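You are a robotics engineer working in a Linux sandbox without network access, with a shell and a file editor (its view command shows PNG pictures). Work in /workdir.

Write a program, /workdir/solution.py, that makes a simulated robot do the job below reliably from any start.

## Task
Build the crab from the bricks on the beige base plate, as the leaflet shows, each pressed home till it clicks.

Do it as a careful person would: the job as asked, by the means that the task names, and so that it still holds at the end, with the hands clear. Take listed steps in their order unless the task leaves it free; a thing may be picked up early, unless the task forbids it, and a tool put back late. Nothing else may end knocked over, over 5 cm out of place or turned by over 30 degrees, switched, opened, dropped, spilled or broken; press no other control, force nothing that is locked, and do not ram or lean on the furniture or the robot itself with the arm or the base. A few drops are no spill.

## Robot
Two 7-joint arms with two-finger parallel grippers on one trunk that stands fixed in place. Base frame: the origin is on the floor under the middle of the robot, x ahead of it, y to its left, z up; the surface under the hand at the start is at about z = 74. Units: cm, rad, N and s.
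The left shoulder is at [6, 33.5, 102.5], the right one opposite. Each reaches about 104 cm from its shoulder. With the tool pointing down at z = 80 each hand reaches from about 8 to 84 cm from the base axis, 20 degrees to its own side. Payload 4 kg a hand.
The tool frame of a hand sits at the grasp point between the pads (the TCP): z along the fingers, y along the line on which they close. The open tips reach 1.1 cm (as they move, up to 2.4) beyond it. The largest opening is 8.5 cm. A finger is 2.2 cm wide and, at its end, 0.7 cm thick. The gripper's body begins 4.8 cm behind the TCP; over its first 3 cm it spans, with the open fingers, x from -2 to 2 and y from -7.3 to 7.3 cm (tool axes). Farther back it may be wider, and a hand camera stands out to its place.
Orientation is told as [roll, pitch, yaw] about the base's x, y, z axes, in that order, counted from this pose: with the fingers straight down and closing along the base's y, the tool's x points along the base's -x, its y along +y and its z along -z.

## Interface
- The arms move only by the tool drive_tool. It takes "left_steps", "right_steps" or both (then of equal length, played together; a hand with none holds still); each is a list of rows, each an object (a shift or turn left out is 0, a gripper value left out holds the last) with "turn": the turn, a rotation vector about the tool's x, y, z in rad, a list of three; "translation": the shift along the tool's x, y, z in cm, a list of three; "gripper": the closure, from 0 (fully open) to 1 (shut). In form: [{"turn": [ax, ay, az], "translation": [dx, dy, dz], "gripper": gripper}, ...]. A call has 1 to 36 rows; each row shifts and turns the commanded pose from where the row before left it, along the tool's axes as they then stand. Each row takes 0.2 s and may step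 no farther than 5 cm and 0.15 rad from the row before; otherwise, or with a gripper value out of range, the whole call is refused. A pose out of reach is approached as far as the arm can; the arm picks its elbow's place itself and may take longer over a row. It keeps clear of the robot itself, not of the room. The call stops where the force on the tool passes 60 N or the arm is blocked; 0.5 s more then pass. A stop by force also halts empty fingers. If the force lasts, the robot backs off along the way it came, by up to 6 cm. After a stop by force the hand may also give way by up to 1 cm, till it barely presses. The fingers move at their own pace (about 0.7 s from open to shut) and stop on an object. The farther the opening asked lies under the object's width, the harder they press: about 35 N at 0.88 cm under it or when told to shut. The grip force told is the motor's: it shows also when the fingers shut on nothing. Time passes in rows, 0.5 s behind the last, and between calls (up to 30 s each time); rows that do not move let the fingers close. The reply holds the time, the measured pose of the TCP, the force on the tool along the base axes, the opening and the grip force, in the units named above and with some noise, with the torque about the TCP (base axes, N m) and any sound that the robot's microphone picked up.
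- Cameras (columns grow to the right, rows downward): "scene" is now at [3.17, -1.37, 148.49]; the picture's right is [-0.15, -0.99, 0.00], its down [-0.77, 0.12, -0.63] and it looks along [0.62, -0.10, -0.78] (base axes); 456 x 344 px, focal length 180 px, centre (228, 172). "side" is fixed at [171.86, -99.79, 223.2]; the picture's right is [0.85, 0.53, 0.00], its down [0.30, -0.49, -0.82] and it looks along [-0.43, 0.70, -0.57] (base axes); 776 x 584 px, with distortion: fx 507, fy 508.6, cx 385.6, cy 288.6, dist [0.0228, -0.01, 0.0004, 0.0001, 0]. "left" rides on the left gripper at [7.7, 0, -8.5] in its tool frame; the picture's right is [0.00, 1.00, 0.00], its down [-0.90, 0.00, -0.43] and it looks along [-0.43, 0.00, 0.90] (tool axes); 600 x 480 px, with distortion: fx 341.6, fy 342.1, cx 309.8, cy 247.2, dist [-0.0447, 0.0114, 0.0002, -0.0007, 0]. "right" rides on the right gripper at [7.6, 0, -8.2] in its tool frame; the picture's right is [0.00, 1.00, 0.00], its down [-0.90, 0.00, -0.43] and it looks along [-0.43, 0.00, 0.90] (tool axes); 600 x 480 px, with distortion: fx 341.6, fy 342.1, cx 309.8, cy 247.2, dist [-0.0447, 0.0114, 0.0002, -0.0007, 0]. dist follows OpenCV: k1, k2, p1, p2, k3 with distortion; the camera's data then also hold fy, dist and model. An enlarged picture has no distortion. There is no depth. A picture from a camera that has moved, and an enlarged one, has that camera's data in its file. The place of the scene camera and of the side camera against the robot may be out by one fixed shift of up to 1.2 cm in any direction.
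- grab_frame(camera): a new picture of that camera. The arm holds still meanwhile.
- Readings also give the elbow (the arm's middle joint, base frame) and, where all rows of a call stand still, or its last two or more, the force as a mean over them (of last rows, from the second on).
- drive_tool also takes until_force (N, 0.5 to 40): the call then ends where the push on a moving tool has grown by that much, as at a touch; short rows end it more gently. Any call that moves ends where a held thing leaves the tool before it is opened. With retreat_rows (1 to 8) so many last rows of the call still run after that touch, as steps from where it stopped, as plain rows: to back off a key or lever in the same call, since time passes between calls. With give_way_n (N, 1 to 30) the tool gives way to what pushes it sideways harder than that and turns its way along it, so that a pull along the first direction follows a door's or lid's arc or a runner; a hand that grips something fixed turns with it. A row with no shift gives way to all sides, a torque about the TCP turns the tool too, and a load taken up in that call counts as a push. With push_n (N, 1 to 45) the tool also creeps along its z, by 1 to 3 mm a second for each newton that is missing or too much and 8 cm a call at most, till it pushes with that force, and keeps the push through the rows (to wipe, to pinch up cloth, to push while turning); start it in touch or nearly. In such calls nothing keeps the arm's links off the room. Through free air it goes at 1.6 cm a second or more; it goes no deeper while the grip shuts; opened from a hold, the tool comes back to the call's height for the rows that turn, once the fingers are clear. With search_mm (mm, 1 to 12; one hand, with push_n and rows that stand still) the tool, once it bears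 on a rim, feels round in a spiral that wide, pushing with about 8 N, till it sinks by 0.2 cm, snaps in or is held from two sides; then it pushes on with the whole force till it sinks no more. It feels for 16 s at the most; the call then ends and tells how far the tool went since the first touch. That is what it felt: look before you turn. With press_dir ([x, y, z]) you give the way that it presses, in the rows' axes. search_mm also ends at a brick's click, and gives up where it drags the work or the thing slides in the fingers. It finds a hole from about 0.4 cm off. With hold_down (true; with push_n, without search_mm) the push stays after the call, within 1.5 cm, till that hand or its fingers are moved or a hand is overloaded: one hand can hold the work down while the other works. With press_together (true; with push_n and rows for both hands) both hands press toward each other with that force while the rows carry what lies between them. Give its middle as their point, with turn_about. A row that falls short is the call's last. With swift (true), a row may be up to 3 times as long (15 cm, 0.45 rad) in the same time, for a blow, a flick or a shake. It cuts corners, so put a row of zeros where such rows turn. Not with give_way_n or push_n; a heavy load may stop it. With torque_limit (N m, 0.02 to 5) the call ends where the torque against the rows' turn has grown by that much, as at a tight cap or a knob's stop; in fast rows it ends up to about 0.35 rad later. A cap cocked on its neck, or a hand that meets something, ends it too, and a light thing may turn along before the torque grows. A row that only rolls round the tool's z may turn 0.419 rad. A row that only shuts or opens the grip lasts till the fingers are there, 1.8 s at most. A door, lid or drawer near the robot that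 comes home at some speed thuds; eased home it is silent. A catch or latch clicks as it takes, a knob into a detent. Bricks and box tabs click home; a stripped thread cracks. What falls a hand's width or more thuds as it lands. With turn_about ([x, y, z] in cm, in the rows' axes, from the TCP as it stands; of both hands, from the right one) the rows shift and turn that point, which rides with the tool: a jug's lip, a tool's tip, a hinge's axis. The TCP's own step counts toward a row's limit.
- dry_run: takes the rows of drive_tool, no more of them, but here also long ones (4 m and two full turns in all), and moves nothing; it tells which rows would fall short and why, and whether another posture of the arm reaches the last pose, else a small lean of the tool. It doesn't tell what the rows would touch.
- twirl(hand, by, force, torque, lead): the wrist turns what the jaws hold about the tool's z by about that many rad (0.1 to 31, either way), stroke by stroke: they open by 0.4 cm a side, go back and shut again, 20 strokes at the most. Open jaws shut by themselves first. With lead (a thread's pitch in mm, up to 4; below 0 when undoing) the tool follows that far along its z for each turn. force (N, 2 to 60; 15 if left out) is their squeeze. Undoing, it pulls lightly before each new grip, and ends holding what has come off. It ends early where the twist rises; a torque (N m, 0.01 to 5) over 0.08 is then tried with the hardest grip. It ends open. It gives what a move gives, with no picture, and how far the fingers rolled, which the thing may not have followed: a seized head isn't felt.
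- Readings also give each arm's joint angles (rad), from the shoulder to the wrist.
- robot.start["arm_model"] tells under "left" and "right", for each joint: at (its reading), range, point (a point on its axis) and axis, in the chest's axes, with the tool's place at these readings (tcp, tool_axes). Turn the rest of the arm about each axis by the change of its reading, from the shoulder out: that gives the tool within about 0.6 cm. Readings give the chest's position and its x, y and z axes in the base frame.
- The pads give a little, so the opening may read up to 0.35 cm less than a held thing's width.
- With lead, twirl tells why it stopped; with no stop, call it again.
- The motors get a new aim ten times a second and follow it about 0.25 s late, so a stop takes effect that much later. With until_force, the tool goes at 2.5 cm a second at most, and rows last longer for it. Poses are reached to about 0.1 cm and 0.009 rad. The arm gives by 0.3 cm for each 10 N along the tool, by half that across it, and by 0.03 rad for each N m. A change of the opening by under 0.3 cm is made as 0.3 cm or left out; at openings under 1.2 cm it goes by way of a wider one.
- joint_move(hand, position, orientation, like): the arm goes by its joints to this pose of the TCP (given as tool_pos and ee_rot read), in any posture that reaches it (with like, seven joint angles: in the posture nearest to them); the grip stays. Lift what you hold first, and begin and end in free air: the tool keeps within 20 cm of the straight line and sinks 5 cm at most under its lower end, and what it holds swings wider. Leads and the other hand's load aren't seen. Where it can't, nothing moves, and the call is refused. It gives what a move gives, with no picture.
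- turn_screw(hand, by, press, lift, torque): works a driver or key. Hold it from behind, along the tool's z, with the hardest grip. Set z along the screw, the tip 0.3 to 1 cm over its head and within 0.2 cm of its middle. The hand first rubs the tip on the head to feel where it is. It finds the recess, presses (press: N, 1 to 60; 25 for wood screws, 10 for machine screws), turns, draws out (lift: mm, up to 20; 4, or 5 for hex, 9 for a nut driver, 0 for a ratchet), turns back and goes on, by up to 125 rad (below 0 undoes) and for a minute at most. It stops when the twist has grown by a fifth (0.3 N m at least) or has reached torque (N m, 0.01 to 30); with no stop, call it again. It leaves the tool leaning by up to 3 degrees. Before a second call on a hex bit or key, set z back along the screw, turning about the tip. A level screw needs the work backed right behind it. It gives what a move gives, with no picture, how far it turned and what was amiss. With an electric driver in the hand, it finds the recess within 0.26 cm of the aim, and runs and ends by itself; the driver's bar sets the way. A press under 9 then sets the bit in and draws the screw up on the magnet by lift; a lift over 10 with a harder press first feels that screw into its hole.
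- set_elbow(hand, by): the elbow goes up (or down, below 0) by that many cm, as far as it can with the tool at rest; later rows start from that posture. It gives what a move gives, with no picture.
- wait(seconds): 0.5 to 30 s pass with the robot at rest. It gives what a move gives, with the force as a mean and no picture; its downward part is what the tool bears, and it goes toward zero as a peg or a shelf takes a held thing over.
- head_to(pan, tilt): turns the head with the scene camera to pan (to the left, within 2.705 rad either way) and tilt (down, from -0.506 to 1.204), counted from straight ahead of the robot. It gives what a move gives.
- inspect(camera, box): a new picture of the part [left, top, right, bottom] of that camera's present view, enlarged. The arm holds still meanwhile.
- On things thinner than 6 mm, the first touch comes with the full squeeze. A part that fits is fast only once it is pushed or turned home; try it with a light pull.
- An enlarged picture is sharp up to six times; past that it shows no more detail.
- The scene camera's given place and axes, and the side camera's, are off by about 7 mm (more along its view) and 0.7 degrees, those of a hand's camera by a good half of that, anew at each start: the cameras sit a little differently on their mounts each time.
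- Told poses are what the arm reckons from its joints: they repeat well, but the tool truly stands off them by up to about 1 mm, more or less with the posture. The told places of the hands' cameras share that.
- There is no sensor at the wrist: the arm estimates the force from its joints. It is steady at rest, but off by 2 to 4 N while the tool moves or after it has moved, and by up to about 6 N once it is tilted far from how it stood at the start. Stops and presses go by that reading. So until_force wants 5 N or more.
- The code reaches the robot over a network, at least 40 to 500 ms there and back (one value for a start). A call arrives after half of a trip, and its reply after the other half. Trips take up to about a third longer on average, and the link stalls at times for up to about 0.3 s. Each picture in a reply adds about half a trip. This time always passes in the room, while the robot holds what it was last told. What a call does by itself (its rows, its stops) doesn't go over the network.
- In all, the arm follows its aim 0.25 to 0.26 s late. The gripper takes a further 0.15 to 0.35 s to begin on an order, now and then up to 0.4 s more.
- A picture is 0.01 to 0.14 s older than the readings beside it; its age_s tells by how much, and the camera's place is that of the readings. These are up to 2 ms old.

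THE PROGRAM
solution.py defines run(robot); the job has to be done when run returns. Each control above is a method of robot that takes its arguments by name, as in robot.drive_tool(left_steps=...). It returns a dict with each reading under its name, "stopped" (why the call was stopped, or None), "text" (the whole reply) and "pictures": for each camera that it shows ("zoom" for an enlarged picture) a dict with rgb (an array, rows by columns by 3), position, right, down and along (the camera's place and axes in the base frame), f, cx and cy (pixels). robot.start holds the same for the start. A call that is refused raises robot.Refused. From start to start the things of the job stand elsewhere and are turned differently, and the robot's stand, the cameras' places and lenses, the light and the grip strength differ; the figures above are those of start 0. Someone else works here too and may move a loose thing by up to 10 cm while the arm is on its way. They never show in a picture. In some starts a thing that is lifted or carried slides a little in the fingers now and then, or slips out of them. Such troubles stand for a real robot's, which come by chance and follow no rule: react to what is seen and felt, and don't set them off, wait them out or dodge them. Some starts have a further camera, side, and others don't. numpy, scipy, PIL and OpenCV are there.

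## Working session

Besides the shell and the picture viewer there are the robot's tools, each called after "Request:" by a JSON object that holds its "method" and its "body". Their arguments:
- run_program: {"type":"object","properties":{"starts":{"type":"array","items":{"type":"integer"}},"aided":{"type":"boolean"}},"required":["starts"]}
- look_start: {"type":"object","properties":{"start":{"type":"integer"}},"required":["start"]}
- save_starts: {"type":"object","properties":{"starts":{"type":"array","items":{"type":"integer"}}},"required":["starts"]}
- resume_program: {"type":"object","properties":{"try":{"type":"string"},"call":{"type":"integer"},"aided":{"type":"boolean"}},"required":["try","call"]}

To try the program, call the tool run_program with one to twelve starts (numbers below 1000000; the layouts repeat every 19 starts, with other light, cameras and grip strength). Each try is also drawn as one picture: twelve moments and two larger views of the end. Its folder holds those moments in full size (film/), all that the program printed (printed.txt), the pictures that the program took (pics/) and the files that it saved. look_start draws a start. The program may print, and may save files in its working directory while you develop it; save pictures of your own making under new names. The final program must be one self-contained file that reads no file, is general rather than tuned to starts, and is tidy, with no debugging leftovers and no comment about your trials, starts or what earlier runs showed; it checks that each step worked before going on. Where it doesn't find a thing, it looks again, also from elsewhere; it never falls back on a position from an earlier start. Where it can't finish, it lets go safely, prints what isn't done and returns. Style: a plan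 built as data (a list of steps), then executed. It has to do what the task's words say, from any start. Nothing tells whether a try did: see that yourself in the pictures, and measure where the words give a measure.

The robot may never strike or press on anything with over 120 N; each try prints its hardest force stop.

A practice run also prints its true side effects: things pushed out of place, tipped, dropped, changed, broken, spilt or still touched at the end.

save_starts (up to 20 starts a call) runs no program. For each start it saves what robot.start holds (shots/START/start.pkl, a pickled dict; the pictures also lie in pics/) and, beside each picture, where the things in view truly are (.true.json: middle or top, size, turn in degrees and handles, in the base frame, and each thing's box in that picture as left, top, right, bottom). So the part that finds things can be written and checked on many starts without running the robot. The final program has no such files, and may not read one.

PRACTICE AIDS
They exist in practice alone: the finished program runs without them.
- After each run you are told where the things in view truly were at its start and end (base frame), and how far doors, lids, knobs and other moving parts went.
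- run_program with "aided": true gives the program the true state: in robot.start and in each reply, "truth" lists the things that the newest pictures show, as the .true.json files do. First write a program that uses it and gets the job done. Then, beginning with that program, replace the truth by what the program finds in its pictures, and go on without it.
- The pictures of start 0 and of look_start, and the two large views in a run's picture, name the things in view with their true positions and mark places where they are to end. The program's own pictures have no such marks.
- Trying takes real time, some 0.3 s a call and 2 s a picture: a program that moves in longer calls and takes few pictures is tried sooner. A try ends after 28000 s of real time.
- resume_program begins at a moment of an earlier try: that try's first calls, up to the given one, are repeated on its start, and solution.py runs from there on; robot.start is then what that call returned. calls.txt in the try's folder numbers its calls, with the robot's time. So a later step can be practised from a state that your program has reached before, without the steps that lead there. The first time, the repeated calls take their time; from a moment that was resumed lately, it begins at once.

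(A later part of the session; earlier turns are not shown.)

```bash
cd /workdir && dev/S 372 468 runs/041_start306 | cut -c1-190
```

```text
.372 750 r 10 [65.45 -10.24 84.32] [.0 -.002 -.533] F [-1.8 1.6 .0] w 2.52 42.7
 fit red 2x6 (65.37 -10.20 80.12 y-30.3 t.2) d [-.025 .01 .041 -.001 -.002 .005] o.64 e163
 fit red 2x6 (65.36 -10.20 80.12 y-30.3 t.2) d [-.028 .011 .048 -.002 -.002 .005] o.65 e164
 fit red 2x6 (64.82 -9.97 80.78 y-30.2 t2.3) d [-.503 .359 .702 .022 .037 .007] o.50 e37
 fit red 2x6 (64.90 -9.82 80.79 y-30.9 t2.4) d [-.562 .274 .709 .022 .038 -.005] o.52 e47
 fit beige base plate (61.08 -11.44 74.04 y-120.4 t.0) d [.014 -.024 .034 -0. -0. 0. ] o.68 e1264
 fit beige base plate (61.08 -11.44 74.04 y-120.4 t.0) d [0. -0. 0. -0. -0. -0.] o.68 e1266
.374 753 r 6 [65.78 -10.18 81.82] [.0 -.002 -.534] F [-.8 .6 .1] w 2.52 42.6
> touch_down step8[11] #374 1075s
 fit red 2x6 (65.69 -10.10 77.60 y-30.3 t.2) d [.001 -.001 .001 0. 0. 0. ] o.69 e173
 fit red 2x6 (65.69 -10.10 77.60 y-30.3 t.2) d [.001 0. .002 -0. 0. .001] o.69 e174
 fit beige base plate (61.08 -11.42 74.05 y-120.4 t.0) d [.006 .025 .015 -0. -0. -0. ] o.68 e1126
.376 755 r 5 [65.55 -10.38 81.14] [.0 .003 -.534] F [.4 .5 -.5] w 2.52 43.3 touch
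< touch_down (65.58 -10.34 80.81 y149.3 t.2)
> find_studs step8[11] (65.58 -10.34 80.81 y149.3 t.2) #376 1080s
.377 761 r 24 [65.61 -10.5 81.15] [-.004 -.002 -.532] F [2.1 .0 4.0] w 2.52 42.9
 fit red 2x6 (65.51 -10.44 76.91 y-30.3 t.3) d [.004 -0. -.004 0. 0. 0. ] o.68 e170
 fit red 2x6 (65.52 -10.44 76.90 y-30.2 t.4) d [.011 -.004 -.014 -0. -.001 0. ] o.68 e171
 fit beige base plate (61.13 -11.58 74.04 y-120.2 t.0) d [.043 -.162 -.015 -0. .001 .005] o.68 e1092
< find_studs True
.379 762 r 3 [65.61 -10.5 81.15] [-.004 -.003 -.532] F [1.9 -.3 8.0] w 2.52 43.0
.380 763 r 1 [65.59 -10.47 81.17] [-.007 -.011 -.532] F [-.3 .2 2.6] w 2.52 43.3
> stand_back step8[11] #380 1104s
.381 765 r 3 [65.56 -10.44 83.61] [-.007 -.011 -.532] F [1.1 1.0 -.8] w 3.44 .1 heard: pop
.382 766 r 4 [65.62 -10.41 86.06] [-.007 -.011 -.532] F [.3 .0 .5] w 6.05 .0
 fit beige base plate (60.95 -11.86 74.05 y-120.7 t.0) d [.07 -.027 .046 -0. -0. .011] o.66 e1413
 fit beige base plate (60.95 -11.86 74.05 y-120.7 t.0) d [-0. 0. 0. 0. 0. 0.] o.66 e1410
 fit red 2x6 (65.39 -10.76 76.86 y-30.7 t1.0) d [.056 -.019 .253 -.006 -.016 -0. ] o.73 e203
< stand_back [.057 .012 .253 .003 -.016 -0. ]
> press step8[11] [0. 0. 2.34] 54 #383 1109s
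.384 769 r 3 [65.29 -10.67 82.58] [.002 -.007 -.532] F [.8 -.3 -.3] w .0 31.1
.385 771 r 6 [65.38 -10.78 81.56] [-.002 .0 -.532] F [.4 1.7 .0] w .0 31.5 touch
.386 772 r 4 [65.35 -10.76 81.55] [-.003 -.003 -.534] F [1.7 1.4 8.5] w .0 33.1
.387 774 r 4 [65.35 -10.79 81.52] [.002 .0 -.536] F [3.0 .0 16.3] w .0 33.0
.388 775 r 4 [65.35 -10.81 81.48] [-.003 .0 -.538] F [4.8 -.9 23.6] w .0 32.9
.389 776 r 4 [65.39 -10.84 81.25] [-.002 .0 -.539] F [5.2 -.3 29.1] w .0 32.5
.390 778 r 4 [65.37 -10.83 81.22] [.002 .003 -.54] F [3.4 -1.6 39.5] w .0 32.8
.391 780 r 4 [65.4 -10.82 81.22] [.003 -.002 -.541] F [.0 -.1 1.6] w .0 30.9 the arm was blocked; the com heard: click stops so far: 1
.392 780 r 1 [65.41 -10.81 81.22] [.004 -.002 -.532] F [-.7 -.5 4.1] w .0 30.6 stops so far: 1
> stand_back step8[11] #392 1141s
.393 782 r 2 [65.36 -10.75 83.58] [.0 .002 -.531] F [-1.4 1.6 -2.3] w .0 31.2 stops so far: 1
.394 783 r 4 [65.41 -10.77 86.09] [-.001 .005 -.532] F [-.8 1.6 -.1] w 6.09 .2 stops so far: 1
 fit beige base plate (60.92 -11.86 74.03 y-120.7 t.1) d [-.032 -.003 .025 .001 -.001 -0. ] o.68 e1555
 fit beige base plate (60.92 -11.86 74.03 y-120.7 t.1) d [0. 0. 0. 0. -0. 0.] o.68 e1555
 fit red 2x6 (65.35 -10.74 76.52 y-30.7 t1.5) d [.058 .004 -.076 .016 -.018 0. ] o.67 e188
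< stand_back [.048 .033 -.076 .023 -.007 0. ]
> press step8[11] [3.18 0. 2.34] 54 #395 1144s
.396 786 r 4 [68.0 -12.32 82.48] [-.001 .005 -.532] F [.8 1.7 -.7] w .0 33.8 stops so far: 1
.397 788 r 6 [68.05 -12.43 81.21] [.004 -.004 -.541] F [-.8 -.7 2.8] w .0 33.5 stops so far: 1
.398 789 r 4 [68.05 -12.42 81.21] [.002 -.004 -.541] F [.5 -.5 11.0] w .0 33.2 stops so far: 1
.399 791 r 4 [68.05 -12.43 81.2] [.007 -.005 -.543] F [2.4 -.1 18.5] w .0 33.1 stops so far: 1
.400 792 r 4 [68.05 -12.44 81.2] [.009 -.003 -.545] F [2.7 1.1 27.6] w .0 32.7 stops so far: 1
.401 794 r 4 [68.05 -12.44 81.2] [.011 -.002 -.543] F [4.3 1.5 35.2] w .0 32.5 stops so far: 1
.402 795 r 4 [68.1 -12.44 81.2] [.003 -.003 -.545] F [-.9 .0 .5] w .0 33.2 the arm was blocked; the com stops so far: 2
.403 796 r 1 [68.1 -12.44 81.21] [.003 -.005 -.545] F [-1.0 -.1 2.4] w .0 34.0 stops so far: 2
> stand_back step8[11] #403 1173s
.404 797 r 2 [68.04 -12.43 83.56] [.003 -.005 -.545] F [.5 .4 -1.8] w .0 33.2 stops so far: 2
.405 799 r 4 [68.09 -12.46 86.02] [.005 -.007 -.543] F [-1.2 1.4 .6] w 6.01 .3 stops so far: 2
 fit beige base plate (60.91 -11.90 74.03 y-120.7 t.1) d [-.007 -.036 .027 .001 -.001 0. ] o.72 e1266
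 fit beige base plate (60.91 -11.90 74.03 y-120.7 t.1) d [-0. 0. 0. 0. 0. -0.] o.72 e1266
 fit red 2x6 (65.32 -10.75 76.58 y-30.7 t1.3) d [.028 .029 -.019 .017 -.012 0. ] o.71 e188
< stand_back [.009 .039 -.019 .021 -.002 0. ]
> press step8[11] [-3.18 0. 2.34] 54 #406 1177s
.407 801 r 4 [62.51 -9.22 82.49] [.002 -.003 -.536] F [.8 .4 -.6] w .0 32.7 stops so far: 2
.408 804 r 6 [62.62 -9.07 81.23] [.0 -.002 -.538] F [-.7 1.0 1.0] w .0 32.8 touch stops so far: 2
.409 805 r 4 [62.6 -9.09 81.22] [.007 .002 -.536] F [-.4 1.5 9.4] w .0 32.9 stops so far: 2
.410 806 r 4 [62.6 -9.08 81.21] [.0 -.002 -.537] F [2.7 1.5 18.2] w .0 32.5 stops so far: 2
.411 808 r 4 [62.59 -9.08 81.21] [.0 -.002 -.539] F [2.6 1.5 27.1] w .0 33.2 stops so far: 2
.412 809 r 4 [62.58 -9.08 81.21] [.005 -.005 -.54] F [2.0 1.0 36.4] w .0 33.0 stops so far: 2
.413 810 r 4 [62.59 -9.06 81.2] [-.003 -.005 -.537] F [3.8 1.9 44.5] w .0 32.7 stops so far: 2
.414 812 r 4 [62.66 -9.09 81.22] [.002 -.005 -.539] F [.6 .0 .8] w .0 32.6 the arm was blocked; the com stops so far: 3
.415 813 r 1 [62.66 -9.08 81.22] [.002 -.007 -.538] F [.3 -.2 2.5] w .0 33.2 stops so far: 3
> stand_back step8[11] #415 1210s
.416 814 r 2 [62.64 -9.04 83.57] [.0 -.005 -.537] F [.0 .7 -1.5] w .0 33.2 stops so far: 3
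.417 816 r 4 [62.56 -9.02 86.04] [.002 .0 -.537] F [-1.3 1.0 -.8] w 6.09 .1 stops so far: 3
 fit beige base plate (61.01 -11.82 74.05 y-120.8 t.1) d [.1 .073 .04 .001 -.001 -.002] o.69 e1519
 fit beige base plate (61.01 -11.82 74.05 y-120.8 t.1) d [-0. -0. -0. 0. -0. 0.] o.69 e1518
 fit red 2x6 (65.48 -10.74 76.51 y-30.8 t1.2) d [.084 -.022 -.104 .011 -.015 .001] o.67 e200
< stand_back [.084 .025 -.104 .018 -.007 .001]
> press step8[11] [0. 0. 2.34] 54 #418 1214s
.419 819 r 4 [65.35 -10.73 82.51] [.002 .002 -.537] F [1.5 .7 -.8] w .0 34.1 stops so far: 3
.420 821 r 6 [65.43 -10.67 81.22] [.002 .0 -.537] F [-1.6 .5 -.4] w .0 33.8 touch stops so far: 3
.421 822 r 4 [65.4 -10.67 81.22] [.002 -.004 -.539] F [2.0 1.0 7.6] w .0 34.3 stops so far: 3
.422 824 r 4 [65.4 -10.68 81.21] [.005 -.002 -.541] F [3.8 2.6 16.1] w .0 34.1 stops so far: 3
.423 825 r 4 [65.4 -10.67 81.21] [.004 -.003 -.541] F [4.0 .8 25.1] w .0 34.3 stops so far: 3
.424 826 r 4 [65.4 -10.68 81.2] [.005 -.002 -.541] F [4.2 .1 34.0] w .0 34.4 stops so far: 3
.425 828 r 4 [65.4 -10.68 81.2] [.002 -.002 -.536] F [4.2 .8 40.9] w .0 34.0 stops so far: 3
.426 830 r 4 [65.41 -10.73 81.22] [.005 .0 -.536] F [-1.2 -.1 1.7] w .0 34.8 the arm was blocked (hand on stops so far: 4
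.427 831 r 1 [65.45 -10.69 81.22] [.005 .0 -.538] F [-.9 -.9 3.3] w .0 34.3 stops so far: 4
> stand_back step8[11] #427 1248s
.428 832 r 2 [65.46 -10.66 83.52] [.005 .0 -.538] F [1.7 1.8 -.7] w .0 34.1 stops so far: 4
.429 833 r 4 [65.43 -10.58 86.02] [.002 .0 -.539] F [.6 1.7 -.7] w 6.09 .1 stops so far: 4
 fit beige base plate (61.02 -11.83 74.04 y-120.8 t.1) d [.011 -.008 .033 .001 -.001 0. ] o.68 e1533
 fit beige base plate (61.02 -11.83 74.04 y-120.8 t.1) d [-0. 0. 0. 0. -0. -0.] o.68 e1534
 fit red 2x6 (65.47 -10.73 76.51 y-30.8 t1.1) d [.061 -.008 -.09 .009 -.015 -0. ] o.69 e191
< stand_back [.056 .025 -.09 .016 -.008 -0. ]
> press step8[11] [3.18 0. 2.34] 54 #430 1252s
.431 836 r 4 [68.21 -12.35 82.47] [.0 .002 -.539] F [1.4 .3 .2] w .0 33.2 stops so far: 4
.432 838 r 6 [68.09 -12.34 81.22] [.002 .0 -.539] F [-.8 1.4 -.9] w .0 32.6 touch stops so far: 4
.433 839 r 4 [68.08 -12.32 81.22] [.003 -.002 -.543] F [2.6 1.5 5.8] w .0 32.7 stops so far: 4
.434 841 r 4 [68.08 -12.32 81.22] [.005 -.002 -.543] F [2.8 1.9 13.7] w .0 32.9 stops so far: 4
.435 842 r 4 [68.08 -12.33 81.21] [.002 .0 -.541] F [3.4 .4 22.8] w .0 32.7 stops so far: 4
.436 844 r 4 [68.07 -12.33 81.21] [.004 -.002 -.543] F [4.9 1.0 30.8] w .0 33.1 stops so far: 4
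.437 845 r 4 [68.07 -12.34 81.21] [.007 .0 -.543] F [4.4 1.9 38.8] w .0 33.0 stops so far: 4
.438 847 r 4 [68.12 -12.35 81.22] [.005 .0 -.543] F [-1.3 .4 1.7] w .0 33.1 the arm was blocked; the com stops so far: 5
.439 848 r 1 [68.14 -12.35 81.22] [.005 .0 -.543] F [-1.3 .2 3.5] w .0 32.7 stops so far: 5
> stand_back step8[11] #439 1286s
.440 849 r 2 [68.12 -12.34 83.58] [.005 .0 -.543] F [.7 -.4 -.5] w .0 32.5 stops so far: 5
.441 850 r 4 [68.11 -12.41 86.08] [.005 .003 -.538] F [-.4 1.3 -.2] w 5.96 .0 stops so far: 5
 fit beige base plate (61.03 -11.85 74.03 y-120.8 t.1) d [.014 -.022 .022 .001 -.001 0. ] o.71 e1249
 fit beige base plate (61.03 -11.85 74.03 y-120.8 t.1) d [0. 0. 0. 0. -0. 0.] o.71 e1250
 fit red 2x6 (65.45 -10.71 76.56 y-30.8 t1.3) d [.031 .031 -.029 .017 -.014 0. ] o.71 e180
< stand_back [.011 .042 -.029 .022 -.003 0. ]
> press step8[11] [-3.18 0. 2.34] 54 #442 1290s
.443 853 r 4 [62.68 -9.16 82.52] [.005 .001 -.538] F [.1 1.3 -.9] w .0 32.4 stops so far: 5
.444 855 r 6 [62.67 -9.09 81.22] [.004 .003 -.538] F [-.7 .6 1.3] w .0 33.0 touch stops so far: 5
.445 857 r 4 [62.67 -9.09 81.21] [.005 .0 -.537] F [.9 1.5 8.8] w .0 33.0 stops so far: 5
.446 858 r 4 [62.66 -9.09 81.21] [.005 .0 -.539] F [2.4 1.5 17.5] w .0 33.1 stops so far: 5
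.447 860 r 4 [62.67 -9.08 81.21] [.003 .0 -.539] F [3.1 1.6 26.0] w .0 33.1 stops so far: 5
.448 861 r 4 [62.67 -9.08 81.2] [.003 .0 -.541] F [3.0 1.3 35.4] w .0 33.1 stops so far: 5
.449 862 r 4 [62.67 -9.09 81.2] [.005 .002 -.541] F [3.7 2.2 44.6] w .0 33.0 stops so far: 5
.450 865 r 4 [62.73 -9.09 81.22] [.005 .002 -.539] F [-.4 .4 3.8] w .0 32.3 the arm was blocked; the com stops so far: 6
.451 866 r 1 [62.73 -9.08 81.22] [.007 .0 -.541] F [.6 .2 5.1] w .0 32.9 stops so far: 6
> stand_back step8[11] #451 1323s
.452 866 r 2 [62.62 -9.1 83.53] [.005 .002 -.539] F [.2 1.4 -.6] w .0 32.4 stops so far: 6
.453 868 r 4 [62.61 -9.07 86.07] [.007 .003 -.54] F [.5 .1 .6] w 6.05 .1 stops so far: 6
 fit beige base plate (61.09 -11.80 74.03 y-120.8 t.1) d [.052 .055 .027 .001 -.001 -.001] o.69 e1521
 fit beige base plate (61.09 -11.80 74.03 y-120.8 t.1) d [0. -0. 0. 0. -0. 0.] o.69 e1521
 fit red 2x6 (65.55 -10.71 76.50 y-30.8 t1.0) d [.076 -.015 -.094 .011 -.013 0. ] o.66 e198
< stand_back [.073 .027 -.094 .016 -.006 0. ]
!! trying again as the red 2x6 did not go home
== state 454 built 11
> recover step8[11] #454 1328s
.455 870 r 4 [65.46 -10.71 88.94] [.004 .0 -.14] F [.6 -.1 -.5] w 8.53 .1 stops so far: 6
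 saw #456 1 of 9 plate (61.06 -11.82 74.07 y-120.8 t.1)
.457 875 r 17 [65.5 -10.73 88.92] [-.004 .002 -2.236] F [.5 -.1 -.1] w 8.53 .0 stops so far: 6
 saw #458 1 of 9 plate (61.10 -11.87 74.01 y-120.8 t.1)
.459 880 r 17 [65.5 -10.71 88.9] [-.002 .002 1.946] F [.4 -.5 .4] w 8.53 .0 stops so far: 6
 saw #460 1 of 9 plate (61.05 -11.92 74.01 y-120.9 t.3)
 stray red 2x6(65.47 -10.74 76.75 y-30.6 t.6) [.01 -0. 1. ]
> grip_in_place step8[11] red 2x6(65.47 -10.74 76.75 y-30.6 t.6) #460 1354s
< grip_in_place grip(65.47 -10.74 80.93 y149.4 t.0)w2.53
.461 901 r 29 [65.49 -10.73 89.71] [.005 .002 -.538] F [.2 -.2 -.8] w 4.83 .0 stops so far: 6
.463 903 r 5 [65.53 -10.69 81.71] [.005 .002 -.538] F [.2 .4 .3] w 3.84 .1 stops so far: 6
.464 904 r 4 [65.59 -10.69 81.07] [-.004 -.004 -.529] F [.0 1.1 3.4] w 3.84 .6 stops so far: 6
.465 906 r 5 [65.46 -10.68 81.05] [-.005 -.002 -.529] F [.4 -.8 .6] w 3.84 .1 touch stops so far: 6
.466 907 r 1 [65.45 -10.81 84.94] [.001 .003 -.538] F [.9 1.5 -1.0] w 3.84 .0 stops so far: 6
!! trying again as the fingers met something beside the red 2x6
== state 466 built 11
> recover step8[11] #466 1375s
.467 908 r 4 [65.52 -10.9 89.0] [.007 .002 -.14] F [.3 .9 -.4] w 8.48 .0 stops so far: 6
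 saw #468 1 of 9 plate (61.05 -11.82 74.05 y-120.8 t.1)
```

```bash
cd /workdir && ls && wc -l src/*
```

```text
dev
pics
runs
shots
solution.py
src
start0
  212 src/1_model.py
  461 src/2_vision.py
  185 src/3_hand.py
  179 src/4_scene.py
  131 src/5_grips.py
  708 src/6_job.py
 1876 total
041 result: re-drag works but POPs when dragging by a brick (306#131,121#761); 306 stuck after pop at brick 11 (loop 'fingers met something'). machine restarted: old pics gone
```

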